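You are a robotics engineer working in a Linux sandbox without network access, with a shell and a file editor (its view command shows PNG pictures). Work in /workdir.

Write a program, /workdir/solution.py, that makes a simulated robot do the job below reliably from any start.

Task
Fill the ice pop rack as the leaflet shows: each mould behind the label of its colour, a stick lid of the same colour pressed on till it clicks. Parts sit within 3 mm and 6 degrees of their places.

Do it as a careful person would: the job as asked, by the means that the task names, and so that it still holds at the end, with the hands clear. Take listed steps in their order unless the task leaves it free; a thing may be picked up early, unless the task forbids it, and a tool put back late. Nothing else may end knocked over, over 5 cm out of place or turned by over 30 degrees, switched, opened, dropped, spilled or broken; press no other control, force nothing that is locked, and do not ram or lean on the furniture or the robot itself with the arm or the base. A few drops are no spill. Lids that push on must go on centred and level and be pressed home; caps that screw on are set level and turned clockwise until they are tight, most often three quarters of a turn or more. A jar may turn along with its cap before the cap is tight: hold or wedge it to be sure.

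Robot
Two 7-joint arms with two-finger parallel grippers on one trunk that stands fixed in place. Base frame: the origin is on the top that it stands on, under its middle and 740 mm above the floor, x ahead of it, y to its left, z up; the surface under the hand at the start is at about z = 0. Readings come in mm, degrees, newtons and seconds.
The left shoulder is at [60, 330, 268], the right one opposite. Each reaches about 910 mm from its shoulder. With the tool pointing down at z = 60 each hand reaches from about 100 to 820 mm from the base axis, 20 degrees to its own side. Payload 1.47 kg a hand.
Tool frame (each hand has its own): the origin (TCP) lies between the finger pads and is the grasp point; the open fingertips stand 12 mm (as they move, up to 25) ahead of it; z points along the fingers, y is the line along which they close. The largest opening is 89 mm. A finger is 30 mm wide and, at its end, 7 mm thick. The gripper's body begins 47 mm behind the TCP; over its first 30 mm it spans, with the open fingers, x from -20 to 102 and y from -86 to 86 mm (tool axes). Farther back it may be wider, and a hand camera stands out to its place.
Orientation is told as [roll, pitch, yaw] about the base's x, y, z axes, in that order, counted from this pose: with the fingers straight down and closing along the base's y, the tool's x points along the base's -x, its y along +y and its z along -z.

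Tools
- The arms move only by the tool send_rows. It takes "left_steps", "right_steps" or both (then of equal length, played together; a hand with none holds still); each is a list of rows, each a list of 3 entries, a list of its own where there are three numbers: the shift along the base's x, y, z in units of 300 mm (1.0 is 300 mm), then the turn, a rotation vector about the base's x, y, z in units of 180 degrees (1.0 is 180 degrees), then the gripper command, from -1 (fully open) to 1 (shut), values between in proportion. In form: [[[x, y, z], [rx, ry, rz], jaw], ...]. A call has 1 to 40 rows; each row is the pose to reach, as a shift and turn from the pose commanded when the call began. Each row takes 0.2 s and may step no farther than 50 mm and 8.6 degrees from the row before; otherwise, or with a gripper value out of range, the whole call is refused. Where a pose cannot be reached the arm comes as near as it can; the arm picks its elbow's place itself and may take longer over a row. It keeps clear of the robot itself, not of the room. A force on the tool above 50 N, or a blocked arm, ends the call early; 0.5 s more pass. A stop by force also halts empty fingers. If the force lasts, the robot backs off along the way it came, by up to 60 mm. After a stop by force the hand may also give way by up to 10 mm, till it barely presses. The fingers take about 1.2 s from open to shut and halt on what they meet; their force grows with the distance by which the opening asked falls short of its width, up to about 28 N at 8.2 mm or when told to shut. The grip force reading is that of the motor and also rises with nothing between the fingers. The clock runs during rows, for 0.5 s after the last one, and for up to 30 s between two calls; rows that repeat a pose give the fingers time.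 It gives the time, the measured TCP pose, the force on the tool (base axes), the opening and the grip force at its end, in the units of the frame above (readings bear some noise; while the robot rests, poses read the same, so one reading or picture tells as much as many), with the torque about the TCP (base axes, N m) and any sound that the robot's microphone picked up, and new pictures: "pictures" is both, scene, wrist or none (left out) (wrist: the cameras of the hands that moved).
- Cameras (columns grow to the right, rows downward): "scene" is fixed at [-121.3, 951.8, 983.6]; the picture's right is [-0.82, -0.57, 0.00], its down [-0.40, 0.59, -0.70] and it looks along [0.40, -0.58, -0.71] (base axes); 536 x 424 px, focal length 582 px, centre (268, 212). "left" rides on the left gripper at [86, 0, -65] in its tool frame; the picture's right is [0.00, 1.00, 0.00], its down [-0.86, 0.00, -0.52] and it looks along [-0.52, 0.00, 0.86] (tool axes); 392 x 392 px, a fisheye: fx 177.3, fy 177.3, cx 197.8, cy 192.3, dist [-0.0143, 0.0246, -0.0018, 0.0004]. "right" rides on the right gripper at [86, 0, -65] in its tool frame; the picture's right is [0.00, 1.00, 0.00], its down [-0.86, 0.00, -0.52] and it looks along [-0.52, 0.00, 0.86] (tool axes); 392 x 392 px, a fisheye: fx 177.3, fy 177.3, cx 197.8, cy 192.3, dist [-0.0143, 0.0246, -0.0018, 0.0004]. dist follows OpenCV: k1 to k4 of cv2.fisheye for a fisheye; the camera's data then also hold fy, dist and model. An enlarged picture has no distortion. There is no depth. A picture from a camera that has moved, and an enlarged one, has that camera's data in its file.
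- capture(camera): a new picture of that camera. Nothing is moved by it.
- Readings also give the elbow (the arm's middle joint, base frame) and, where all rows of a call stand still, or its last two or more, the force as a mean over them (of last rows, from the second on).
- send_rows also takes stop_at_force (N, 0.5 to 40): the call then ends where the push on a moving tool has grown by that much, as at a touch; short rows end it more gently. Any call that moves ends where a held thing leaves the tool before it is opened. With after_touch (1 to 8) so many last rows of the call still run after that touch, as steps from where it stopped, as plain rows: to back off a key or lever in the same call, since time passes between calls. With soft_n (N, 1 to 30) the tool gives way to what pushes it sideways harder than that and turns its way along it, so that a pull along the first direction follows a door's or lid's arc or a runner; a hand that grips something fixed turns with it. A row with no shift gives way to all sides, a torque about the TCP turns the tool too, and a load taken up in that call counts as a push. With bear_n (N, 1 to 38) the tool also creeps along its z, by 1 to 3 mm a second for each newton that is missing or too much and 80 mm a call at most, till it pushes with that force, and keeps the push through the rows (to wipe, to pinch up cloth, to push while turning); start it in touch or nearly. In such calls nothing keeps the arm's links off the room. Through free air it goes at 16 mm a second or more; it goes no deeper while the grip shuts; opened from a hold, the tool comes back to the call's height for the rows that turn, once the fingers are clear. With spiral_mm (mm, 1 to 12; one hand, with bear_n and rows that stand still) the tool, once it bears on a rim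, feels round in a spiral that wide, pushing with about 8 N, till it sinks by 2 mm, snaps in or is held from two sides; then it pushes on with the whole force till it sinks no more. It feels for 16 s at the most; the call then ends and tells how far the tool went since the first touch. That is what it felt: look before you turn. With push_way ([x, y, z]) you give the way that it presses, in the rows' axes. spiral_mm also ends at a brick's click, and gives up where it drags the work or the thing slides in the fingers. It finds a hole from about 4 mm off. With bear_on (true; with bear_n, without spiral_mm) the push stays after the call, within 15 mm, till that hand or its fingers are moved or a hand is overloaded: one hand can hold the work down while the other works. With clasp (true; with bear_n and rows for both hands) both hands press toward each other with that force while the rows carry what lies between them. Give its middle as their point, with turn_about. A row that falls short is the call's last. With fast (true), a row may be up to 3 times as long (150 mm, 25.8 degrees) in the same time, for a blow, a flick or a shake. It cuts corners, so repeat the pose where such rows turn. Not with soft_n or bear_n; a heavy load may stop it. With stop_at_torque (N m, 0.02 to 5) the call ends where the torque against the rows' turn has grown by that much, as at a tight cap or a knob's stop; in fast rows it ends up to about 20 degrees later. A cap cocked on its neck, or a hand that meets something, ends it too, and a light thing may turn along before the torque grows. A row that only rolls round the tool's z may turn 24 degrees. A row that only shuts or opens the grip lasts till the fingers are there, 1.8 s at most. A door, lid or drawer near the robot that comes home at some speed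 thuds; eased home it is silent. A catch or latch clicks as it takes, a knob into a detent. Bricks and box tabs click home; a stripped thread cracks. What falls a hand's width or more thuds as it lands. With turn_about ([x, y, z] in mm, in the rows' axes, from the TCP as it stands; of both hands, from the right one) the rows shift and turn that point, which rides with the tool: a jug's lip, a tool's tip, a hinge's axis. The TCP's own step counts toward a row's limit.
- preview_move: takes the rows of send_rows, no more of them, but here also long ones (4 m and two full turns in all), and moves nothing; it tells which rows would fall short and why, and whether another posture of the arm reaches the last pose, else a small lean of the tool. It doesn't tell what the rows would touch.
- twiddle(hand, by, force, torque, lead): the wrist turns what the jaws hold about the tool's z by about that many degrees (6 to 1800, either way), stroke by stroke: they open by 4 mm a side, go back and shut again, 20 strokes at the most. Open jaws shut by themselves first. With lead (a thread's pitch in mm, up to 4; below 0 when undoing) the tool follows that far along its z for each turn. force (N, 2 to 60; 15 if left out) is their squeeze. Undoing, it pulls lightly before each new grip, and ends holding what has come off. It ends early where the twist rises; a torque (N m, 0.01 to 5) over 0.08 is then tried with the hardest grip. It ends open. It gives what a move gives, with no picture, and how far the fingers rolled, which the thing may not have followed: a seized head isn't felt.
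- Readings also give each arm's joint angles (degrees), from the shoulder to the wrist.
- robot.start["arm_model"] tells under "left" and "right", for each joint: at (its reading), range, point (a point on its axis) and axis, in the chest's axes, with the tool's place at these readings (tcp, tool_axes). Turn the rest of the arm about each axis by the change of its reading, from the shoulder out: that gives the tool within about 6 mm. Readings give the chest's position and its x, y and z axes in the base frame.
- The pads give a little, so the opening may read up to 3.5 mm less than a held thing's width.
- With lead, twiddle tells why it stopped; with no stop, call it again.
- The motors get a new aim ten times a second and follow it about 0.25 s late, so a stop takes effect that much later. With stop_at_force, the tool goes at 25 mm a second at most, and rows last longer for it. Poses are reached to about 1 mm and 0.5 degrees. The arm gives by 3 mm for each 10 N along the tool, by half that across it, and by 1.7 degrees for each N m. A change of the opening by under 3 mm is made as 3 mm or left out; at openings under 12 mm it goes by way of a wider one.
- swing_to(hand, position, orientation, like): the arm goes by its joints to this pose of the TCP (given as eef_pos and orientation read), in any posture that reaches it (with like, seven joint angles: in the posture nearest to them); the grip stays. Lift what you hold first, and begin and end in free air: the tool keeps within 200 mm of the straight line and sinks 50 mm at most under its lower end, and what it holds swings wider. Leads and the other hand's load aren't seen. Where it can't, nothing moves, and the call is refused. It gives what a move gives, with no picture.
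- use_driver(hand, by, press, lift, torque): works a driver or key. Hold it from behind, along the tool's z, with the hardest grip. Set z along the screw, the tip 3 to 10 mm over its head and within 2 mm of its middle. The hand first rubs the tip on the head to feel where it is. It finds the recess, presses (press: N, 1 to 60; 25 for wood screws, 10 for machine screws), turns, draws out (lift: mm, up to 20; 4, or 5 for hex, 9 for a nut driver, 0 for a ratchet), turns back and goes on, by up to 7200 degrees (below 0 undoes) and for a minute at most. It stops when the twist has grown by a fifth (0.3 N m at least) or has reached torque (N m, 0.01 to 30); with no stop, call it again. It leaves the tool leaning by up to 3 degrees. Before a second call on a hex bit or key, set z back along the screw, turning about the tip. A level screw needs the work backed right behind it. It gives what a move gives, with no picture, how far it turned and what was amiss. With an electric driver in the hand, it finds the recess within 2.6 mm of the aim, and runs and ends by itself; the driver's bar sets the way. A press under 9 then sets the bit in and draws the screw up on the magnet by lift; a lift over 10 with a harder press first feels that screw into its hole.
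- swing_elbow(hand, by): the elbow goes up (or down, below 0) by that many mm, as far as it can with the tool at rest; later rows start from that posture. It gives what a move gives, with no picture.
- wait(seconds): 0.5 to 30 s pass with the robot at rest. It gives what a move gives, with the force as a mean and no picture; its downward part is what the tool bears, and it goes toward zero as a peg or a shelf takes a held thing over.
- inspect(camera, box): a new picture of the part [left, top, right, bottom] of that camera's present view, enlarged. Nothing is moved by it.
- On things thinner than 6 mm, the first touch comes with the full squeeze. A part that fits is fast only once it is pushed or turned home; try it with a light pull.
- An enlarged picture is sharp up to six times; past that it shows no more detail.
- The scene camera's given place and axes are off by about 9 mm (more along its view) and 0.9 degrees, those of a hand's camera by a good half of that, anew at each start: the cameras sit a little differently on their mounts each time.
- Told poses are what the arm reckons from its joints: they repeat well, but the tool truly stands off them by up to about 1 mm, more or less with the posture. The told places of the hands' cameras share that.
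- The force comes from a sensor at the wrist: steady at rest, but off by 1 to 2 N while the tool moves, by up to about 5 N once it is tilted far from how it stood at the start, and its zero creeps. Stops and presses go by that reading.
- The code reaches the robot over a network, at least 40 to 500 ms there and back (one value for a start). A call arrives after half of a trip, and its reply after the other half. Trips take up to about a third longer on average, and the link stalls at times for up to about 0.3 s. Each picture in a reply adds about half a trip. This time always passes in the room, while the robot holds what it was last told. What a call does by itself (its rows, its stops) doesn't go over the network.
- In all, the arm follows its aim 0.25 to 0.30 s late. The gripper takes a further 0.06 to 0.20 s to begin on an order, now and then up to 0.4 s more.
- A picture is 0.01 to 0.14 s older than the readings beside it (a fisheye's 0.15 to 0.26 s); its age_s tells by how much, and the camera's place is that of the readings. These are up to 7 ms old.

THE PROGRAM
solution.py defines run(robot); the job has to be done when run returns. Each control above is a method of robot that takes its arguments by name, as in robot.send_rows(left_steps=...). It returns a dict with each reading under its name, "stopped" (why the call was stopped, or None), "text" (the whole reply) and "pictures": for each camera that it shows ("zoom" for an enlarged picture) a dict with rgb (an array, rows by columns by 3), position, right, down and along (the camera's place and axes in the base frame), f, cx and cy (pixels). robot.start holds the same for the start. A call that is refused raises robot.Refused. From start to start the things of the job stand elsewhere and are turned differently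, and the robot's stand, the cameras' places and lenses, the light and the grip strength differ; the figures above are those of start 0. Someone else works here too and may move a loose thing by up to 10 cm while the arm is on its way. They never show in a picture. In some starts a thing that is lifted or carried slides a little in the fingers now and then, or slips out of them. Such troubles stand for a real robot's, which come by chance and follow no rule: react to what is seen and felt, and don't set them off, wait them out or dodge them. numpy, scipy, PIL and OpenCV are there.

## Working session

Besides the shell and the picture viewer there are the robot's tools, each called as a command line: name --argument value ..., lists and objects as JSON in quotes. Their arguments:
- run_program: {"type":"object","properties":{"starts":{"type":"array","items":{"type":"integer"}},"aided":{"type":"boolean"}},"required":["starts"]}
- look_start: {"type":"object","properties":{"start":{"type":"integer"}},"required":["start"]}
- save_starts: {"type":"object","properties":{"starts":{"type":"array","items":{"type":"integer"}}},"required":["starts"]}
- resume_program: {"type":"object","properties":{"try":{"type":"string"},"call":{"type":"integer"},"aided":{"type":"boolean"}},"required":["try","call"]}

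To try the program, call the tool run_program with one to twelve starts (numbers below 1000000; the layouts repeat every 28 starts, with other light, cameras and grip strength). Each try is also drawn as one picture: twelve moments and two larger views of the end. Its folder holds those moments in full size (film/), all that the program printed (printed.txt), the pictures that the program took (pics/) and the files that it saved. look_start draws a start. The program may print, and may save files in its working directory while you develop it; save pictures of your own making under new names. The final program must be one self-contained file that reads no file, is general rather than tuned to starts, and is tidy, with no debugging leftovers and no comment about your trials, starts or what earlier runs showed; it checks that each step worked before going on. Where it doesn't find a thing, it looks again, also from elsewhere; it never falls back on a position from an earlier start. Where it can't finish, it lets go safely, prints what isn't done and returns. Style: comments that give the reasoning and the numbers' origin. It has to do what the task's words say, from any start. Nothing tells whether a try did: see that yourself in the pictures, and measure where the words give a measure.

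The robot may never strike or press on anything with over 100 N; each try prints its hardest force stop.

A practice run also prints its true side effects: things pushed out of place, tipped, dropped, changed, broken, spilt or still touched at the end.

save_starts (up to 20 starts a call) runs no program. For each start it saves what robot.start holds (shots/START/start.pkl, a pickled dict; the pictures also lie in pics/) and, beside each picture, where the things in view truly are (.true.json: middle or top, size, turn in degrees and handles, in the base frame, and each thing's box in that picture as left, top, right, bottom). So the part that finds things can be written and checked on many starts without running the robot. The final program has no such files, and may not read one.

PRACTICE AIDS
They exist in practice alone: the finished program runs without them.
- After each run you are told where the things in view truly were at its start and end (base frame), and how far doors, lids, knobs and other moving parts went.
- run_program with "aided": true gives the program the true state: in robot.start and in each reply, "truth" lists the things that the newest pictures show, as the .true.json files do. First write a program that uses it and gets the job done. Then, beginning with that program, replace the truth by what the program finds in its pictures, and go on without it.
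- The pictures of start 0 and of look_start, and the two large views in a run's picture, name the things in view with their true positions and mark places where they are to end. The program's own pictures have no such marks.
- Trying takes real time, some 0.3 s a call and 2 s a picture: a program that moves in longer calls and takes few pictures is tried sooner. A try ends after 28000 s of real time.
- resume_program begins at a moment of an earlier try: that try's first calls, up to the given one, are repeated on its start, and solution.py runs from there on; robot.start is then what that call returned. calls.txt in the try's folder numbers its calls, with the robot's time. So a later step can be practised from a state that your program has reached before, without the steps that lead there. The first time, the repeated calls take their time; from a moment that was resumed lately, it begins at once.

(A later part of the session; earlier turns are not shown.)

```bash
cd /workdir && cat src/30*.py src/40*.py src/45*.py
```

```text
# ---------------------------------------------------------------- the rack

def rack_point(rack, local):
    """Base coordinates of points given in the rack's axes (x to its back, y to its left)."""
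    return np.asarray(local, float) @ turn(rack[2]).T + [rack[0], rack[1], 0.0]


def rack_edges(holes=HOLES):
    """The top plate's rim and the given holes, in the rack's axes."""
    x, y = RACK_HALF
    corners = [(x, y, RACK_TOP), (-x, y, RACK_TOP), (-x, -y, RACK_TOP), (x, -y, RACK_TOP)]
    points, directions = ring(HOLE_RADIUS, RACK_TOP, 30)
    return join([line(corners[i - 1], corners[i], 24) for i in range(4)]
                + [(points + [*hole, 0.0], directions) for hole in holes])


def search_rack(view, middle, half, yaws, holes=HOLES, pixel=3.0):
    """The best match of the rack's edges in a top view: (score, x, y, yaw, z).
    Planes above and below the plate allow for a camera that isn't calibrated yet."""
    best = (0.0, *middle, 0.0, RACK_TOP)
    points, directions = rack_edges(holes)
    size = int(np.hypot(*RACK_HALF) / pixel) + 2
    for z in RACK_TOP + np.array([-14.0, -7.0, 0.0, 7.0, 14.0]):
        top, xs, ys = view.top_view(smoothed, middle, np.add(half, size * pixel), z, pixel)
        field = cv2.GaussianBlur(edge_field(top, 0.8), (0, 0), 0.7)
        for yaw in yaws:
            cells = np.round(points @ turn(yaw).T / pixel).astype(int)[:, :2] + size
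            angle = 2 * np.arctan2(*(directions @ turn(yaw).T)[:, 1::-1].T)
            kernel = np.zeros((2 * size + 1, 2 * size + 1, 2), np.float32)
            np.add.at(kernel, tuple(cells.T), np.c_[np.cos(angle), -np.sin(angle)] / len(points))
            score = cv2.matchTemplate(field, kernel, cv2.TM_CCORR)
            i, j = np.unravel_index(score.argmax(), score.shape)
            best = max(best, (float(score[i, j]), xs[i + size], ys[j + size], yaw, z))
    return best


def calibrate(hand, views, rack):
    """Finds the rack's place and the camera's true mount together: only the true
    mount puts the rack at one place in pictures from several sides and heights.
    Returns the rack's (x, y, yaw), or None if the pictures don't agree."""
    points, directions = rack_edges()
    holes = np.c_[HOLES, np.full(len(HOLES), RACK_TOP)]
    seen = []
    for view in views:
        score, x, y, yaw, z = search_rack(view, rack[:2], (30, 30), rack[2] + np.arange(-4, 4.1, 1))
        if score > 0.15:
            seen.append((view, view.project(rack_point((x, y, yaw), holes + [0, 0, z - RACK_TOP]))))
    if len(seen) < 3:
        return None
    spread = np.array([30, 30, 10, 6, 6, 8, 0.6, 0.6, 0.6])     # the mount's stated uncertainty
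    guess = np.r_[rack, hand.mount]
    guess = least_squares(
        lambda x: np.concatenate([(v.project(rack_point(x, holes), x[3:]) - uv).ravel() for v, uv in seen]
                                 + [2 * (x - guess) / spread]), guess, loss="cauchy", f_scale=2.0).x
    hand.mount = guess[3:]
    x, shares = fit_outline([v for v, _ in seen],
                            lambda x, view: (rack_point(x, points), directions @ turn(x[2]).T),
                            guess, spread, (4, 3, 2, 2), lambda x: x[3:])
    hand.mount = x[3:]
    if sorted(shares)[-3] < 0.6:
        return None
    # The bare plate is the camera's white.
    bare = rack_point(x, [(a, b, RACK_TOP) for a in (-70, 0, 70) for b in range(-110, 111, 10)])
    hand.white = hand.white + np.nanmedian([view.sample(smoothed, bare) for view in views], (0, 1))
    return x[:3]


def read_labels(views, rack):
    """The colours of the labels on the rack's front, from left to right, or None."""
    shares = []
    for _, y in HOLES[:3]:
        face = rack_point(rack, [(-RACK_HALF[0], y + dy, z) for dy in range(-26, 27, 2) for z in range(26, 44, 2)])
        seen = np.vstack([view.sample(colour_maps, face) for view in views])
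        shares.append(np.nansum(seen, 0) / max(np.isfinite(seen[:, 0]).sum(), 1))
    order = max(itertools.permutations(range(3)), key=lambda o: sum(s[c] for s, c in zip(shares, o)))
    # Lettering takes up to half of a label.
    return [COLOURS[c] for c in order] if all(s[c] > 0.25 for s, c in zip(shares, order)) else None

# ---------------------------------------------------------------- moulds and lids

class Part:
    """A mould or a lid. at is the middle of its rim or of its disc's top, axis
    points to its upper side, and yaw is the way that a lid's handle is wide.
    A stray part isn't known to stand on the top or in the drainer."""

    def __init__(self, kind, colour, at, axis=UP, stray=False):
        self.kind, self.colour, self.stray = kind, colour, stray
        self.at, self.axis = np.array(at, float), np.array(axis, float)
        self.yaw, self.mishaps = 0.0, 0

    def __str__(self):
        return f"the {self.colour} {self.kind}"

    def middle(self):
        return self.at - self.axis * BODY[self.kind][2] / 2

    def overlaps(self, other):
        return np.linalg.norm(self.at - other.at) < 30

    def among(self, seen):
        """This part as it was newly seen, or None."""
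        return next((p for p in seen if (p.kind, p.colour) == (self.kind, self.colour) and p.overlaps(self)), None)

    def tilt(self):
        return np.degrees(np.arccos(np.clip(self.axis[2], -1.0, 1.0)))

    def hull(self):
        """Points round the two ends of its body."""
        top, bottom, length = BODY[self.kind]
        across = np.linalg.svd(self.axis[None])[2][1:]
        circle = ring(1.0, count=18)[0][:, :2] @ across
        return self.at + np.vstack([(top + 2) * circle, (bottom + 2) * circle - length * self.axis])

    def columns(self):
        """Upright cylinders that cover the part, as (x, y, radius, top)."""
        level = np.hypot(*self.axis[:2])
        pieces = ([(0, 23.5), (15, 10), (30, 10), (-20, 5), (-45, 5)] if self.kind == "lid" else
                  [(0, 22), (-22, 21), (-44, 19), (-62, 18)])
        return [(*(self.at + h * self.axis)[:2], r, self.at[2] + h * self.axis[2] + r * level + (5 if h > 0 else 1))
                for h, r in pieces]


def unit(v):
    return v / (np.linalg.norm(v, axis=-1, keepdims=True) + 1e-9)


def depth_below(kind, axis):
    """How far a part with this axis reaches below its point at."""
    ends = ((0, 22), (-67, 17)) if kind == "mould" else ((-2, 23.5), (35, 0), (-STICK, 0))
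    return np.max([r * np.hypot(axis[..., 0], axis[..., 1]) - h * axis[..., 2] for h, r in ends], 0)


def bearings(at, axis, eye):
    """The eye's height along the axis and distance from it, and two directions
    across the axis: toward the eye, and to the side."""
    height = ((eye - at) * axis).sum(-1, keepdims=True)
    across = eye - at - height * axis
    return height, np.linalg.norm(across, axis=-1, keepdims=True) + 1e-6, unit(across), np.cross(axis, unit(across))


def outline_of(kind, at, axis, eye, count, swell=(0.0, 0.0)):
    """Points and directions of the edges of bodies, as seen from eye; the direction
    is NaN where the body hides the point. swell widens the outside and the mouth."""
    top, bottom, length = np.add(BODY[kind], [swell[0], swell[0], 0.0])
    at, axis = at[..., None, :], axis[..., None, :]
    height, away, near, side = bearings(at, axis, eye)
    # The wall turns out of sight at the angle whose cosine this is.
    limit = np.clip((top + (top - bottom) * height / length) / away, -1.0, 1.0)
    a = np.linspace(0, 2 * np.pi, count, endpoint=False)[:, None]
    out, along = np.cos(a) * near + np.sin(a) * side, np.cos(a) * side - np.sin(a) * near
    facing = np.cos(a) > limit
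    pieces = [(at + bottom * out - length * axis, along, facing ^ (height < -length))]
    if kind == "lid":
        pieces.append((at + top * out, along, facing ^ (height > 0)))
    else:
        # On the near side of a mould's thin rim, the edge that shows is that of its dark mouth.
        pieces.append((at + np.where((height > 0) & facing, MOUTH + swell[1], top) * out, along, facing | (height > 0)))
        t = np.linspace(0.1, 0.9, int(count * length / 250))[:, None]
        for s in (-1, 1):
            edge = limit * near + s * np.sqrt(1 - limit ** 2) * side
            slope = (bottom - top) * edge - length * axis
            pieces.append((at + top * edge + t * slope, unit(slope) + 0 * t, limit < 0.9))
    return (np.concatenate([p for p, _, _ in pieces], -2),
            np.concatenate([np.where(shown, d, np.nan) for _, d, shown in pieces], -2))


def colour_shares(views, kind, at, axis):
    """For each body, how much of it the pictures show in each of the COLOURS."""
    at, axis = at[..., None, :], axis[..., None, :]
    a = np.linspace(0, 2 * np.pi, 8, endpoint=False)[:, None]
    total, count = 0.0, 0
    for view in views:
        _, _, near, side = bearings(at, axis, view.camera()[0])
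        # A ring just inside the top edge covers the body from whatever side it is seen.
        depth = 0.0 if kind == "lid" else 7.0
        seen = view.sample(colour_maps, at + 17.0 * (np.cos(a) * near + np.sin(a) * side) - depth * axis)
        total, count = total + np.nansum(seen, -2), count + np.isfinite(seen).sum(-2)
    return total / np.maximum(count, 3)


def likeness(views, outline, fewest, edges=edge_field):
    """How well the pictures' edges run along each of the outlines that outline(eye)
    gives, from -1 to 1. With under fewest points a view in sight (or twice that in
    several views), an outline counts for less."""
    total, count = 0.0, 0
    for view in views:
        uv, normal = view.normals(*outline(view.camera()[0]))
        field = pick_up(view.layer(edges), uv)
        nx, ny = normal[..., 0], normal[..., 1]
        agree = field[..., 0] * (nx * nx - ny * ny) + field[..., 1] * 2 * nx * ny
        total, count = total + np.nansum(agree, -1), count + np.isfinite(agree).sum(-1)
    return total / np.maximum(count, fewest * min(len(views), 2))


def handle_outline(at, frames, eye, spacing=4.0):
    """Edges of the handles of lids whose axes (wide, thick, up) are the rows of frames."""
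    eye = (frames @ (eye - at)[..., None])[..., 0]
    corners = [(w, 0.0, h) for w, h in HANDLE] + [(-w, 0.0, h) for w, h in HANDLE[::-1]]
    points, directions = join([line(a, b, int(np.linalg.norm(np.subtract(a, b)) / spacing) + 1)
                               for a, b in zip(corners, corners[1:] + corners[:1])])
    # The near face shows all round; the far one only where the narrow side faces the eye.
    outward = directions[:, ::-1] * [1, 0, -1]
    facing = ((eye[..., None, :] - points) * outward).sum(-1, keepdims=True) > 0
    near = np.sign(eye[..., None, 1:2]) * [0.0, HANDLE_THICK / 2, 0.0]
    directions = directions @ frames
    return (at[..., None, :] + np.concatenate([points + near, points - near], -2) @ frames,
            np.concatenate([directions, np.where(facing, directions, np.nan)], -2))


def find_handle(views, lid):
    """Sets the way that the handle of a fairly upright lid is wide, and returns how clearly it shows."""
    yaws = np.arange(0.0, 180.0, 3.0)
    tip = Rotation.from_rotvec(np.cross(UP, lid.axis)).as_matrix()
    frames = np.array([(tip @ turn(yaw)).T for yaw in yaws])
    scores = likeness(views, lambda eye: handle_outline(lid.at, frames, eye), 15)
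    lid.yaw = yaws[sum(np.roll(scores, k) * (4 - abs(k)) for k in range(-3, 4)).argmax()]
    return scores.max()


def search_parts(views, kind, at, axis, least=0.4):
    """The parts that the pictures show among these tried poses: (score, part), best first."""
    at, axis = (v.reshape(-1, 3) for v in np.broadcast_arrays(at, axis))
    shares = colour_shares(views, kind, at, axis)
    coloured = shares.max(1) > 0.6
    at, axis, shares = at[coloured], axis[coloured], shares[coloured]
    scores = np.zeros(len(at))
    for i in range(0, len(at), 4000):
        some = slice(i, i + 4000)
        scores[some] = likeness(views, lambda eye: outline_of(kind, at[some], axis[some], eye, 20), 14)
    middles, found = at - axis * BODY[kind][2] / 2, []
    while len(scores) and scores.max() > least:
        i = scores.argmax()
        found.append((scores[i], Part(kind, COLOURS[shares[i].argmax()], at[i], axis[i])))
        scores[np.linalg.norm(middles - middles[i], axis=1) < 34] = 0.0     # no room for a second one
    return found


def fit_part(views, part, shift, tilt, axes=np.eye(3)):
    """Refines a part's pose, which is known to shift (mm) and tilt (degrees) along
    and about these axes. Returns the share of its outline that lies on edges."""
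    def posed(x):
        return part.at + axes @ x[:3], Rotation.from_rotvec(axes @ x[3:6], degrees=True).apply(part.axis)

    # Blur makes bright things look wider and dark ones narrower, by about a
    # pixel. So the size is left free, and doesn't pass for distance.
    x, shares = fit_outline(views, lambda x, view: outline_of(part.kind, *posed(x), view.camera()[0], 48, x[6:]),
                            np.zeros(8), np.r_[shift, tilt, 0.5, 0.5], (3, 2, 2))
    part.at, part.axis = posed(x)
    return max(shares)


def level_grid(middle, half, z, pitch=3.0):
    xs, ys = (m + np.arange(-h, h + 1e-6, pitch) for m, h in zip(middle, half))
    return np.stack(np.broadcast_arrays(xs[:, None], ys[None], z), -1).reshape(-1, 3)

# ---------------------------------------------------------------- parts in any pose

def coarse_edges(log_rgb):
    return edge_field(log_rgb, 2.2)


def past_disc(at, frames, eye, points, directions):
    """These edges of lids, as far as they show."""
    # The disc hides a point if the ray to it crosses the disc's plane within the rim.
    axis, out = frames[:, None, 2], points - at[:, None]
    height = (out * axis).sum(-1, keepdims=True)
    share = height / (height - ((eye - at)[:, None] * axis).sum(-1, keepdims=True))
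    hidden = (abs(share - 0.5) < 0.5) & (np.linalg.norm(out + share * (eye - points), axis=-1, keepdims=True) < 25)
    # An end that points steeply down is in a hole.
    return points, np.where(hidden | (np.sign(height) * axis[..., 2:] < -0.85), np.nan, directions)


def lid_rounds(at, frames, eye):
    """The edges of the discs and plugs of lids."""
    points, directions = ring(PLUG[0], -PLUG[1], 10)
    return join([outline_of("lid", at, frames[:, 2], eye, 16),
                 past_disc(at, frames, eye, at[:, None] + points @ frames, directions @ frames)])


def lid_ends(at, frames, eye):
    """The edges of their handles and sticks."""
    stick = [(w * STICK_HALF, 0.0, -h) for w, h in ((1, PLUG[1]), (1, STICK), (-1, STICK), (-1, PLUG[1]))]
    points, directions = join([line(a, b, count) for a, b, count in zip(stick, stick[1:], (6, 2, 6))])
    return past_disc(at, frames, eye, *join([handle_outline(at, frames, eye, 9.0),
                                             (at[:, None] + points @ frames, directions @ frames)]))


def coloured(views, colour, points):
    """For each point, the share of the pictures that show this colour there."""
    seen = np.array([view.sample(colour_maps, points)[..., COLOURS.index(colour)] for view in views])
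    return np.nansum(seen, 0) / np.maximum(np.isfinite(seen).sum(0), 2)


def pose_scores(views, kind, colour, at, frames, edges):
    """How well the pictures show a part at each of these poses, from 0 to 1. The rows
    of a frame are the ways that a handle is wide and thick, and the part's axis."""
    axis = frames[:, 2]
    if kind == "lid":
        # Holes and mouths are round too, so the ends have to show as well.
        rounds, ends = (likeness(views, lambda eye: piece(at, frames, eye), 14, edges) for piece in (lid_rounds, lid_ends))
        score = np.sqrt(np.maximum(rounds, 0) * np.maximum(ends, 0))
    else:
        # A mould's plainer outline scores a fifth higher, rightly or by chance.
        score = 0.82 * np.maximum(likeness(views, lambda eye: outline_of(kind, at, axis, eye, 16), 20, edges), 0)
    heights = np.array((30, 18, -3) if kind == "lid" else (-6, -16, -26, -50))
    return score * np.minimum(1.0, coloured(views, colour, at[:, None] + heights[:, None] * axis[:, None]).mean(1) + 0.15)


def best_spread(middles, frames, scores, count):
    """Indices of count good scores that are spread out: a third of them at most
    lie in any one 40 mm cell, and a fifteenth also have much the same axis."""
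    order = np.argsort(-scores)[:60 * count]
    order = order[scores[order] > 0]
    for way, most in ((1.5, count / 15), (0.0, count / 3)):
        cells = np.c_[middles[order] // 40, np.round(way * frames[order, 2])] @ 30.0 ** np.arange(6)
        rank = np.zeros(len(order))
        for cell in set(cells):
            rank[cells == cell] = np.arange((cells == cell).sum())
        order = order[rank < most]
    return order[:count]


def search_any_pose(views, kind, colour, spots, room):
    """Finds parts that lie anyhow with their middles near spots: (score, part), best
    first. All axes are tried on blurred edges, and the best poses are then refined
    by small random changes. room(points) is their distance from other things."""
    to_top = BODY[kind][2] / 2

    def rate(middles, frames, edges):
        at, scores = middles + to_top * frames[:, 2], np.zeros(len(middles))
        some = np.flatnonzero(at[:, 2] - depth_below(kind, frames[:, 2]) > -5)
        for i in range(0, len(some), 4000):
            few = some[i:i + 4000]
            scores[few] = pose_scores(views, kind, colour, at[few], frames[few], edges)
        return scores

    spots = spots[coloured(views, colour, spots) > 0.6]
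    # Axes about 23 degrees apart, and a lid with its flat side level or upright.
    frames = np.array([(turn(yaw, tilt) @ turn(roll)).T for roll in ((0, 90) if kind == "lid" else (0,))
                       for tilt in np.arange(0, 181, 22.5)
                       for yaw in np.linspace(0, 360, max(4, int(15 * np.sin(np.radians(tilt)))), endpoint=False)])
    scores = np.concatenate([rate(spots, np.tile(frame, (len(spots), 1, 1)), coarse_edges) for frame in frames])
    middles, frames = np.tile(spots, (len(frames), 1)), np.repeat(frames, len(spots), 0)
    best = best_spread(middles, frames, scores, 600)
    middles, frames = middles[best], frames[best]
    random = np.random.default_rng(0)
    for step, keep in ((3, 400), (2.5, 300), (2, 200), (1.5, 150), (1.5, 90), (1, 60), (1, 45), (0.6, 45), (0.4, 45)):
        if not len(middles):
            return []
        # Each pose is tried against 19 near ones; a turn of 3 degrees moves a rim by about 1 mm.
        change = random.normal(0.0, step, (len(middles), 20, 6)) * (np.arange(20) > 0)[:, None]
        middles = (middles[:, None] + change[..., :3]).reshape(-1, 3)
        spin = Rotation.from_rotvec(change[..., 3:].reshape(-1, 3) * [3, 3, 8], degrees=True).as_matrix()
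        frames = spin @ np.repeat(frames, 20, 0)
        probes = middles[:, None] + np.vstack([np.zeros(3), ring(BODY[kind][0], to_top, 8)[0]]) @ frames
        scores = rate(middles, frames, coarse_edges if step > 2 else edge_field)
        # 5 mm allow for the errors of the fit, and one point of a rim may dip into a mould's mouth.
        free = room(probes.reshape(-1, 3)).reshape(len(middles), -1)
        scores *= (free[:, 0] > -1) & ((free < -5).sum(1) <= 1)
        best = scores.reshape(-1, 20).argmax(1) + np.arange(0, len(scores), 20)
        best = best[best_spread(middles[best], frames[best], scores[best], keep)]
        middles, frames, scores = middles[best], frames[best], scores[best]
    return [(scores[i], Part(kind, colour, middles[i] + to_top * frames[i, 2], frames[i, 2], stray=True))
            for i in range(len(middles)) if (np.linalg.norm(middles[:i] - middles[i], axis=1) > 25).all()]
```

```bash
cd /workdir && cat src/48*.py
```

```text
# ---------------------------------------------------------------- what stands where

class Scene:
    """What is known of the things on the top."""

    def __init__(self, hands):
        self.rack = self.labels = None
        self.drainer, self.drainer_holes = [], np.zeros((0, 2))     # its box and holes, once they are known
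        self.loose = []                                 # parts that are still to be placed
        self.placed = {"mould": set(), "lid": set()}    # numbers of the holes
        self.phantoms = []                              # likenesses of parts, where the fingers found nothing
        # The robot's trunk and the columns of its arms, as (x, y, radius, top).
        self.robot = [(0.0, 0.0, 60.0, 1000.0)] + [(*hand.shoulder, 60.0, 150.0) for hand in hands]

    def home(self, kind, number):
        return rack_point(self.rack, [*HOLES[number], HOME[kind]])

    def parts(self):
        return self.loose + [Part(kind, self.labels[n % 3], self.home(kind, n))
                             for kind, numbers in self.placed.items() for n in numbers]

    def free_holes(self):
        return [hole for n, hole in enumerate(HOLES) if n not in self.placed["mould"]]

    def columns(self, without=None):
        return np.array(self.robot + [c for part in self.parts() if part is not without for c in part.columns()])

    def note_drainer(self):
        """The drainer reaches 36 mm beyond the lids that stand in it."""
        lids = np.array([part.at[:2] for part in self.loose if part.kind == "lid"], np.float32)
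        if len(lids) >= max(3, len(self.drainer_holes)):
            self.drainer_holes = lids[np.linalg.norm(lids - np.median(lids, 0), axis=1) < 150]
            middle, size, yaw = cv2.minAreaRect(self.drainer_holes)
            self.drainer = [((*middle, yaw), np.array(size) / 2 + 36.0, STANDING["lid"] - BODY["lid"][2])]

    def box_distances(self, points):
        """For the rack and the drainer, how far each point is beside it and above it."""
        for place, half, top in [(self.rack, RACK_HALF, RACK_TOP), *self.drainer]:
            beside = abs((points[..., :2] - place[:2]) @ turn(place[2])[:2, :2]) - half
            yield np.maximum(beside[..., 0], beside[..., 1]), points[..., 2] - top

    def room(self, points, columns, steep=1.0):
        """How far each point is from the top and from the things on it, which count
        as solid down to it. Distances upward are multiplied by steep."""
        beside = np.linalg.norm(points[:, None, :2] - columns[:, :2], axis=2) - columns[:, 2]
        return np.min([steep * points[:, 2], np.maximum(beside, steep * (points[:, 2:] - columns[:, 3])).min(1),
                       *(np.maximum(beside, steep * above) for beside, above in self.box_distances(points))], 0)

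    def clearance(self, p, points, columns):
        """How far these points of the tool stay from everything, with the hand at p."""
        at = p[:3] + points @ axes_of(p).T
        # The leaflet stands somewhere behind the rack and the part, and leans
        # back at 54 degrees; it is taken to be as near as it could be.
        foot = max(self.rack[0] + RACK_HALF[0] + 15, p[0] + 30)
        leaflet = (foot - at[:, 0]) * np.sin(np.radians(54)) + at[:, 2] * np.cos(np.radians(54))
        # Heights are known better than places, so 6 mm above a thing do as well as 12 beside it.
        return min(self.room(at - 2 * UP, columns, 3.0).min(), leaflet.min())

    def track_rack(self, views, held=None):
        """Keeps the rack's place up to date; pictures from near by also take out
        the arm's own error at that spot. Returns whether the rack is there."""
        pieces = [rack_edges(self.free_holes())]
        for n in self.placed["mould"]:
            points, directions = (ring(BODY["lid"][0] - 0.5, HOME["lid"] - 2) if n in self.placed["lid"]
                                  else ring(MOUTH, HOME["mould"]))
            pieces.append((points + [*HOLES[n], 0.0], directions))
        points, directions = join(pieces)
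        if held:
            view = views[0]
            cover = view.paint([view.tcp + held.hull() @ view.axes.T]).astype(np.float32)
            shown = pick_up(cover, view.project(rack_point(self.rack, points))) == 0
            points, directions = points[shown], directions[shown]
        rack, shares = fit_outline(views, lambda x, view: (rack_point(x, points), directions @ turn(x[2]).T),
                                   self.rack, np.array([3.0, 3.0, 1.0]), (4, 2, 2))
        NOTE("rack", np.round(rack, 1).tolist(), np.round(shares, 2))
        if max(shares) > 0.4:
            self.rack = rack
        return max(shares) > 0.4

    def in_place(self, views, kind, number):
        """Whether the pictures show a part of the label's colour within 3 mm of its place in this hole."""
        home, body = self.home(kind, number), "seated" if kind == "mould" else kind
        for _, part in search_parts(views, body, level_grid(home[:2], (4, 4), home[2], 2.0), UP, 0.3)[:1]:
            share = fit_part(views, part, (2, 2, 2 if len(views) > 1 else 0.01), (0.01,) * 3)
            NOTE("in place", kind, number, len(views), part.colour, round(_, 2), round(share, 2), np.round(part.at - home, 1))
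            return part.colour == self.labels[number % 3] and share > 0.6 and (abs(part.at - home) < 3.0).all()
        NOTE("in place", kind, number, len(views), "nothing")
        return False

    def standing(self, views, middle, half):
        """The parts that the pictures show standing on the top or in the drainer."""
        rated = []
        for kind, height in STANDING.items():
            grid = level_grid(middle, half, height)
            grid = grid[next(self.box_distances(grid))[0] > 12]
            for x, y, radius, _ in self.robot:
                grid = grid[np.linalg.norm(grid[:, :2] - [x, y], axis=1) > radius + 30]
            for score, part in search_parts(views, kind, grid, UP, 0.45):
                share = fit_part(views, part, (3, 3, 0.01), (0.01,) * 3)
                # A mouth and a disc are circles of much the same size; the handle tells them apart.
                handle = find_handle(views, part) if kind == "lid" else 0.25
                # The leaflet's pictures of parts fit worse: there the two add up to 1.2 at most.
                if share > 0.7 and score + share > 1.3 and handle > 0.12:
                    rated.append((score + handle, part))
                    NOTE("  seen", kind, part.colour, np.round(part.at, 1), round(score, 2), round(share, 2), round(handle, 2))
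        return [part for score, part in rated if all(score >= other or not part.overlaps(rival) for other, rival in rated)]

    def note(self, parts):
        self.loose += [part for part in parts if not any(part.overlaps(known) for known in self.loose)]

    def strays(self, views, kind, colour, middle, half, without=None):
        """Parts in any pose, other than the known ones, that the pictures show: (score, part), best first."""
        columns = self.columns(without)
        holes = np.vstack([rack_point(self.rack, np.c_[HOLES, np.zeros(6)])[:, :2], self.drainer_holes])
        holes = holes[np.linalg.norm(holes[:, None] - columns[:, :2], axis=2).min(1) > 5]

        def room(points):
            in_hole = (np.linalg.norm(points[:, None, :2] - holes, axis=2) < HOLE_RADIUS).any(1)
            return np.maximum(self.room(points, columns), np.where(in_hole, 0.0, -np.inf))

        # A part at rest has its middle within 40 mm of what bears it; the grid may miss it by 5.
        spots = np.vstack([level_grid(middle, (half, half), z, 7.0) for z in np.arange(19.0, 125.0, 7.0)])
        found = search_any_pose(views, kind, colour, spots[abs(room(spots) - 17.5) < 22.5], room)
        if kind == "mould":
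            # One that has dropped into a hole shows only its upper end.
            rims = rack_point(self.rack, np.c_[self.free_holes(), np.full(len(self.free_holes()), HOME[kind])])
            found = [(score, Part(kind, colour, part.at, stray=True)) for score, part in search_parts(views, "seated", rims, UP, 0.6)
                     if part.colour == colour and (abs(part.at[:2] - middle) < half).all()] + found
        others = [other for other in self.parts() + self.phantoms if other.kind == kind and other is not without]
        found = [(score, part) for score, part in found
                 if all(np.linalg.norm(part.middle() - other.middle()) > 22 for other in others)]
        NOTE("strays", kind, colour, np.round(middle), [(round(s, 2), np.round(p.at).tolist(), round(p.tilt())) for s, p in found[:3]])
        return found


# ---------------------------------------------------------------- ways to hold a part

OPENING = {"mould": 60.0, "lid": 32.0}          # about 8 and 12 mm to spare on each side
# What the opening reads on a mould's body, and on anything from a lid's stick to its handle's width.
HOLDING = {"mould": (33.0, 46.0), "lid": (0.8, 20.0)}
# The tilts at which a part rests on the top: a mould standing or lying, and a lid
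# on its rim and either the stick's or the handle's end.
RESTING = {"mould": (0.0, 86.0), "lid": (66.0, 117.0)}


def gripper_points(kind):
    """Points all over the open and the closed gripper in tool axes: the fingers, the body's
    two halves, the wrist, the camera, and the box on the side opposite the camera."""
    blocks = gripper_blocks(OPENING[kind])[:-1] + gripper_blocks(np.mean(HOLDING[kind]))[:-1] + [
        box([-22, 22], [-50, 50], [-50, -80]), box([-42, 42], [-55, 55], [-110, -170]),
        box([-55, 55], [-55, 55], [-200, -300]), box([70, 104], [-16, 16], [-58, -92]),
        box([-58, -30], [-18, 18], [-79, -119])]
    return np.unique(np.vstack([(b[:, None] + b[None]).reshape(-1, 3) / 2 for b in blocks]), axis=0)


def grasp_yaws(hand, part):
    """The yaws at which the fingers can close on a part, as (cost, yaw)."""
    if part.kind == "lid" and part.tilt() < 30:
        # The pads take the handle's faces. They turn a lid that is up to 20 degrees off.
        yaw = 90 * hand.side + wrap(part.yaw - 90, 180)
        return [(2 * abs(off) + abs(half) / 2, yaw + half + off) for half in (-180, 0, 180) for off in (-12, 0, 12)]
    # Otherwise they close across the axis, give or take 15 degrees. For an
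    # upright mould that is any yaw, and the one for the rack is handiest.
    yaws = np.degrees(np.arctan2(part.axis[1], part.axis[0])) + np.arange(-540, 541, 15)
    skews = [(abs(part.axis @ turn(yaw)[:, 1]), yaw) for yaw in yaws if abs(yaw - hand.easy_yaw(part.at)) < 140]
    return [(100 * skew + abs(yaw - 90 * hand.side) / 10, yaw) for skew, yaw in skews if skew < 0.27]


def grasps(hand, part):
    """Ways to take a part, as (cost, pose). The best have the fingers along its axis,
    since it can then be put upright without a lean."""
    options, disc = [], part.hull()
    for (cost, yaw), lean in itertools.product(grasp_yaws(hand, part), range(-40, 56, 5)):
        axes = axes_of(pose(part.at, yaw, lean))
        askew = np.arccos(np.clip(-part.axis @ axes[:, 2], -1.0, 1.0))
        # A hold is the height on the axis that comes between the pads, and how far the fingertips reach past it.
        if part.kind == "mould":
            # At its rim, or the more it lies across the fingers, the nearer its middle.
            holds = [(-22 * (1 - np.cos(askew)), reach) for reach in (17.8, 12.0, 7.0)]
        else:
            # By the handle or the stick, with the 30 mm wide fingers 3 mm clear of the disc.
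            holds = []
            for height in (20.0, 27.0, -34.0, -42.0):
                x, _, z = ((disc - part.at - height * part.axis) @ axes).T
                deepest = min([20.0, *z[abs(x) < 18]]) - 3
                holds += [(height, reach) for reach in {deepest, min(deepest, 7.0)} if reach >= 5]
        for height, reach in holds:
            at = part.at + height * part.axis - (fingertip(np.mean(HOLDING[part.kind])) - reach) * axes[:, 2]
            if askew < 0.75 or part.tilt() > 30:
                options.append((cost + abs(lean) + 2 * np.degrees(askew) + 2 * (18 - reach) + abs(height) / 2, pose(at, yaw, lean)))
    return options


def lean_for(held):
    """The hand's lean that puts a held part upright."""
    return np.degrees(np.arctan2(held.axis[0], -held.axis[2]))


def pose_for(held, at, yaw, lean=None):
    """The hand's pose that holds a part at this point; upright, unless a lean is given."""
    p = pose(at, yaw, lean_for(held) if lean is None else lean)
    return shifted(p, -axes_of(p) @ held.at)


def track_held(hand, held, doubt):
    """Measures how a held part has slid down or swung between the pads. Its place
    along their width is known to doubt (mm)."""
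    view, level = hand.view, turn(hand.aim[3])
    swings = np.arange(-24.0, 25.0, 3.0) if held.kind == "mould" else np.zeros(1)
    tried = [(slide, swing) for slide in np.arange(-6.0, 25.0, 1.5) for swing in swings]
    frames = np.array([view.axes @ turn(0, swing) for _, swing in tried])
    at = view.tcp + frames @ held.at - np.outer([slide for slide, _ in tried], UP)
    axis = frames @ held.axis
    scores = likeness([view], lambda eye: outline_of(held.kind, at, axis, eye, 28), 8)
    scores *= colour_shares([view], held.kind, at, axis)[:, COLOURS.index(held.colour)] > 0.5
    best = (scores - 0.005 * np.linalg.norm(tried, axis=1)).argmax()
    part = Part(held.kind, held.colour, at[best], axis[best])
    share = fit_part([view], part, (doubt, 0.3, 4), (0.01, 3 if held.kind == "mould" else 0.01, 0.01), level)
    NOTE("held", np.array(tried[best]), round(scores[best], 2), round(share, 2), np.round((part.at - view.tcp) @ view.axes, 1), np.round(part.axis @ view.axes, 2))
    if scores[best] > 0.35 and share > 0.55:
        in_hand = as_held(view, part)
        held.at, held.axis = in_hand.at, in_hand.axis


def as_held(tool, part):
    """The part in the tool's axes; the fingers centre it between them."""
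    return Part(part.kind, part.colour, (part.at - tool.tcp) @ tool.axes * [1, 0, 1], unit(part.axis @ tool.axes * [1, 0, 1]))
```

```bash
cd /workdir && sed -n 1,260p src/50*.py
```

```text
# ---------------------------------------------------------------- the job

class Mishap(Exception):
    """A step that didn't work; the job goes on from a fresh look."""


# Places to look over a hand's side of the top from, as (x, y, yaw) for the left hand.
STATIONS = [(340, 170, 90), (300, 290, 175), (330, 420, 90)]
# Places to look round for a lost part; together they cover what the hands reach.
HUNTING_SPOTS = [(x, y) for x in (160, 370) for y in (-500, -300, -100, 100, 300, 500)]
TRAVEL_HEIGHT = 215.0


class Job:
    def __init__(self, robot):
        self.robot = robot
        self.hands = [Hand(robot, "left"), Hand(robot, "right")]
        self.scene = Scene(self.hands)
        self.active = None              # the hand that is over the work
        self.taking = None              # the part that it is taking or holds, and the grasp
        self.bad_grasps = []
        self.lost_at = {}               # by kind and colour, where a part was last known to be
        self.sought = set()             # kinds and colours of which one was hunted in vain

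    # ------------------------------------------------------------ getting about

    def go(self, hand, path, **options):
        why = hand.move(path, **options)
        if why:
            raise Mishap(f"the {hand.name} hand stopped: {why}")

    def park(self, hand):
        # 300 mm is above the leaflet, the tallest thing here.
        self.go(hand, hand.route(pose([280, 480 * hand.side, 300], 120 * hand.side), 300))

    def use(self, hand):
        """Only one hand at a time is over the work."""
        other, self.active = self.active, self.active or hand
        if other not in (None, hand):
            self.park(other)
        self.active = hand

    def nearest_hands(self, point):
        return sorted(self.hands, key=lambda hand: np.linalg.norm(point[:2] - hand.shoulder))

    def ready(self, hand, point):
        """Brings a hand into play for work at this point."""
        self.use(hand)
        if np.linalg.norm(point[:2] - hand.shoulder) < 220:
            # Work far across leaves the elbow swung aside; near the shoulder it has to be up.
            self.go(hand, hand.route(pose([330, 330 * hand.side, TRAVEL_HEIGHT], 120 * hand.side), TRAVEL_HEIGHT))
            hand.lift_elbow()

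    def look_from(self, hand, goal, height=TRAVEL_HEIGHT):
        self.use(hand)
        self.go(hand, hand.route(goal, height), look=True)
        return hand.view

    def over(self, hand, point, z, yaw):
        """An upright pose over a point, or as near as the trunk and the arm's column allow."""
        spot = np.array(point[:2], float)
        for centre in (np.zeros(2), hand.shoulder):
            spot = centre + (spot - centre) * max(1.0, 165 / (np.linalg.norm(spot - centre) + 1e-6))
        p = pose([*spot, z], yaw)
        while hand.cramped(p):
            p[2] += 5
        return p

    def look_round(self, hand, point):
        """Pictures of a point from three sides, with the fingers above anything that may lie there."""
        self.use(hand)
        if hand.elbow[2] < 400:
            hand.lift_elbow()
        middle, views = hand.easy_yaw(self.over(hand, point, 190, 0)), []
        for yaw in middle + np.array([100, 0, -100]) * (1 if hand.aim[3] > middle else -1):
            p = self.over(hand, point, 190, yaw)
            if hand.reaches(hand.route(p, TRAVEL_HEIGHT)):
                views.append(self.look_from(hand, p))
        if len(views) < 2:
            raise Mishap(f"the {hand.name} hand can't look at {np.round(point[:2])}")
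        return views

    def choose(self, hand, options, kind, height, without=None):
        """Of (cost, pose) options, the cheapest that has room and that the arm reaches, or None."""
        points, columns, rated = gripper_points(kind), self.scene.columns(without), {}
        for cost, p in options:
            # The wrist's last joint ends at 175 degrees; a lean shifts that somewhat.
            if abs(p[3] - hand.easy_yaw(p)) < 140:
                room = self.scene.clearance(p, points, columns)
                # A graze is the last resort: the way in stops at a light touch.
                cost += 4 * max(0.0, 12 - room) + 50 * max(0.0, 1 - room) + 6 * hand.cramped(p)
                alike = tuple(np.round(p / [60, 60, 1000, 1, 1]))
                if room > -3 and cost < rated.get(alike, (np.inf,))[0]:
                    rated[alike] = (cost, p)
        for _, p in sorted(rated.values(), key=lambda pair: pair[0])[:60]:
            if hand.reaches(hand.route(p, height)):
                return p
        return None

    # ------------------------------------------------------------ the rack

    def find_rack(self):
        for hand in self.hands:
            for x, y, yaw in ((300, 120, 90), (300, 280, 90), (300, 0, 90), (260, 120, 160)):
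                view = self.look_from(hand, pose([x, y * hand.side, 300], yaw * hand.side))
                score, *rack, _ = search_rack(view, (320, 0), (200, 400), np.arange(-45, 46, 3), self.scene.free_holes())
                NOTE("rack search", round(score, 2), np.round(rack))
                if score > 0.6:                         # the rack gives 0.8, the drainer under 0.5
                    self.scene.rack = np.array(rack)
                    return
        raise Mishap("the rack is nowhere to be seen")

    def study_rack(self, hand):
        """Calibrates a hand's camera on the empty rack, and reads the labels."""
        scene = self.scene
        for attempt in range(3):
            views = []
            for x, y, z, yaw in ((0, 60, 170, 90), (-50, 0, 170, 165), (0, 30, 230, 50), (-75, 0, 145, 10)):
                at = rack_point(scene.rack, [x, (y + 20 * attempt) * hand.side, z + 10 * attempt])
                views.append(self.look_from(hand, pose(at, scene.rack[2] + yaw * hand.side), 170))
            rack = calibrate(hand, views, scene.rack)
            if rack is None:
                self.find_rack()
                continue
            scene.rack, scene.labels = rack, scene.labels or read_labels(views[-1:], rack)
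            if scene.labels:
                return
        raise Mishap("the rack and its labels can't be made out")

    def survey(self, hand):
        """Notes the parts that stand on a hand's side, and forgets those that no longer do."""
        scene = self.scene
        views = [self.look_from(hand, pose([x, y * hand.side, 250], yaw * hand.side)) for x, y, yaw in STATIONS]
        seen = scene.standing(views, (330, 270 * hand.side), (290, 350))
        scene.loose = [part for part in scene.loose if part.stray or part.at[1] * hand.side < 0 or part.among(seen)]
        scene.note(seen)
        scene.note_drainer()

    # ------------------------------------------------------------ finding a part

    def measure(self, hand, part):
        """Measures a stray part from three sides. Returns how clearly it shows."""
        views = self.look_round(hand, part.middle())
        for score, found in self.scene.strays(views, part.kind, part.colour, part.middle()[:2], 42, part)[:1]:
            part.at, part.axis = found.at, found.axis
            if part.kind == "mould" and part.tilt() > 0:
                fit_part(views, part, (2, 2, 2), (4, 4, 4))
            if 0 < part.tilt() < 7:                     # within the error of the fit, it stands
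                part.axis = UP
                fit_part(views, part, (2, 2, 2), (0.01,) * 3)
            if part.kind == "lid" and part.tilt() < 30:
                find_handle(views, part)
            NOTE("measured", part, np.round(part.at, 1), np.round(part.axis, 2), round(score, 2))
            return score
        return 0.0

    def hunt(self, kind, colour):
        """Looks for a lost part, first where it was last known to be, and notes it.
        A part in the clear scores 0.5 or more, and chance likenesses up to 0.4."""
        start = self.lost_at.get((kind, colour), self.scene.rack)[:2]
        best = (0.42, None)
        for spot in [start, *sorted(np.array(HUNTING_SPOTS, float), key=lambda s: np.linalg.norm(s - start))]:
            hand = self.nearest_hands(spot)[0]
            self.ready(hand, spot)
            for score, part in self.scene.strays(self.look_round(hand, spot), kind, colour, spot, 150)[:3]:
                if score > 0.4 and best[0] < 0.5:
                    best = max(best, (self.measure(hand, part), part), key=lambda pair: pair[0])
            if best[0] >= 0.5:
                break
        if best[1]:
            self.scene.loose.append(best[1])
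        else:
            self.sought.add((kind, colour))
            self.scene.phantoms.clear()     # one of them may have been the part after all

    def next_part(self, kind, colour):
        """The loose part to take next. A lost one is found first, as it may lie in the way."""
        scene = self.scene

        def known():
            return [part for part in scene.loose if (part.kind, part.colour) == (kind, colour)]

        due = sum(scene.labels[n % 3] == colour for n in set(range(6)) - scene.placed[kind])
        if len(known()) < due and not (known() and (kind, colour) in self.sought):
            self.hunt(kind, colour)
        # Parts close to a shoulder need a leaning hand and so room beside them: they come last.
        return min(known(), default=None, key=lambda part: (
            part.mishaps // 3, not part.stray, min(abs(np.linalg.norm(part.at[:2] - h.shoulder) - 330) for h in self.hands)))

    def lose(self, part, why):
        self.scene.loose = [other for other in self.scene.loose if other is not part]
        self.lost_at[part.kind, part.colour] = part.at
        self.sought.discard((part.kind, part.colour))
        raise Mishap(f"{part} {why}")

    # ------------------------------------------------------------ picking

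    def plan_grasp(self, hand, part):
        options = [(cost, p) for cost, p in grasps(hand, part)
                   if all(np.linalg.norm((p - bad) / [20, 20, 20, 20, 7]) > 1 for bad in self.bad_grasps)]
        return self.choose(hand, options, part.kind, hand.aim[2], part)

    def aim_at(self, hand, part):
        """Looks at a part from near by, and returns the grasp for it or None."""
        if part.stray:
            if self.measure(hand, part) < 0.4:
                self.lose(part, "is no longer where it was")
            hand.lift_elbow()
            return self.plan_grasp(hand, part)
        grasp = self.plan_grasp(hand, part)
        for _ in range(3):
            if grasp is None:
                break
            # From 60 mm over the grasp the fingertips are above every part.
            spot = self.over(hand, part.at, grasp[2] + 60, grasp[3])
            seen = self.scene.standing([self.look_from(hand, spot, spot[2])], part.at[:2], (110, 110))
            now = part.among(seen)
            if now is None:
                # Other things may have been moved with it.
                self.survey(hand)
                if part not in self.scene.loose:
                    self.lose(part, "is no longer where it was")
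                part.stray = True
                return self.aim_at(hand, part)
            part.at, part.yaw = now.at, now.yaw
            self.scene.note(seen)
            grasp = self.plan_grasp(hand, part)
            # A handle's way is best judged from along it.
            if part.kind == "mould" or grasp is None or abs(wrap(grasp[3] - spot[3], 180)) < 25:
                break
        return grasp

    def between_fingers(self, hand, part):
        if part.kind == "mould":
            return colour_shares([hand.view], "mould", part.at, part.axis)[COLOURS.index(part.colour)] > 0.5
        # A disc in its place scores 0.5 or more, and one that is 8 mm off under 0.4.
        spots = level_grid(part.at[:2], (1.5, 1.5), part.at[2], 1.5)
        return likeness([hand.view], lambda eye: outline_of("lid", spots, part.axis + 0 * spots, eye, 28), 6).max() > 0.42

    def check_hold(self, hand, part):
        if not HOLDING[part.kind][0] < hand.gap < HOLDING[part.kind][1]:
            raise Mishap(f"the fingers are {hand.gap} mm apart and don't hold {part}")

    def pick(self, part):
        """Takes a part. Returns the hand and the part in that hand's tool axes."""
        for hand in self.nearest_hands(part.at):
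            self.ready(hand, part.at)
            self.go(hand, [raised(hand.aim, max(hand.aim[2], TRAVEL_HEIGHT))], gap=OPENING[part.kind])
            grasp = self.aim_at(hand, part)
            if grasp is not None:
                break
        else:
            raise Mishap(f"there is no way to take {part}")
        NOTE("grasp", part, np.round(grasp, 1))
        self.taking = (part, grasp)
        self.go(hand, hand.route(shifted(grasp, -45 * axes_of(grasp)[:, 2]), hand.aim[2]))
        self.go(hand, [grasp], guard=6, step=5, look=not part.stray)
        if not part.stray and not self.between_fingers(hand, part):
            raise Mishap(f"{part} isn't between the fingers")
```

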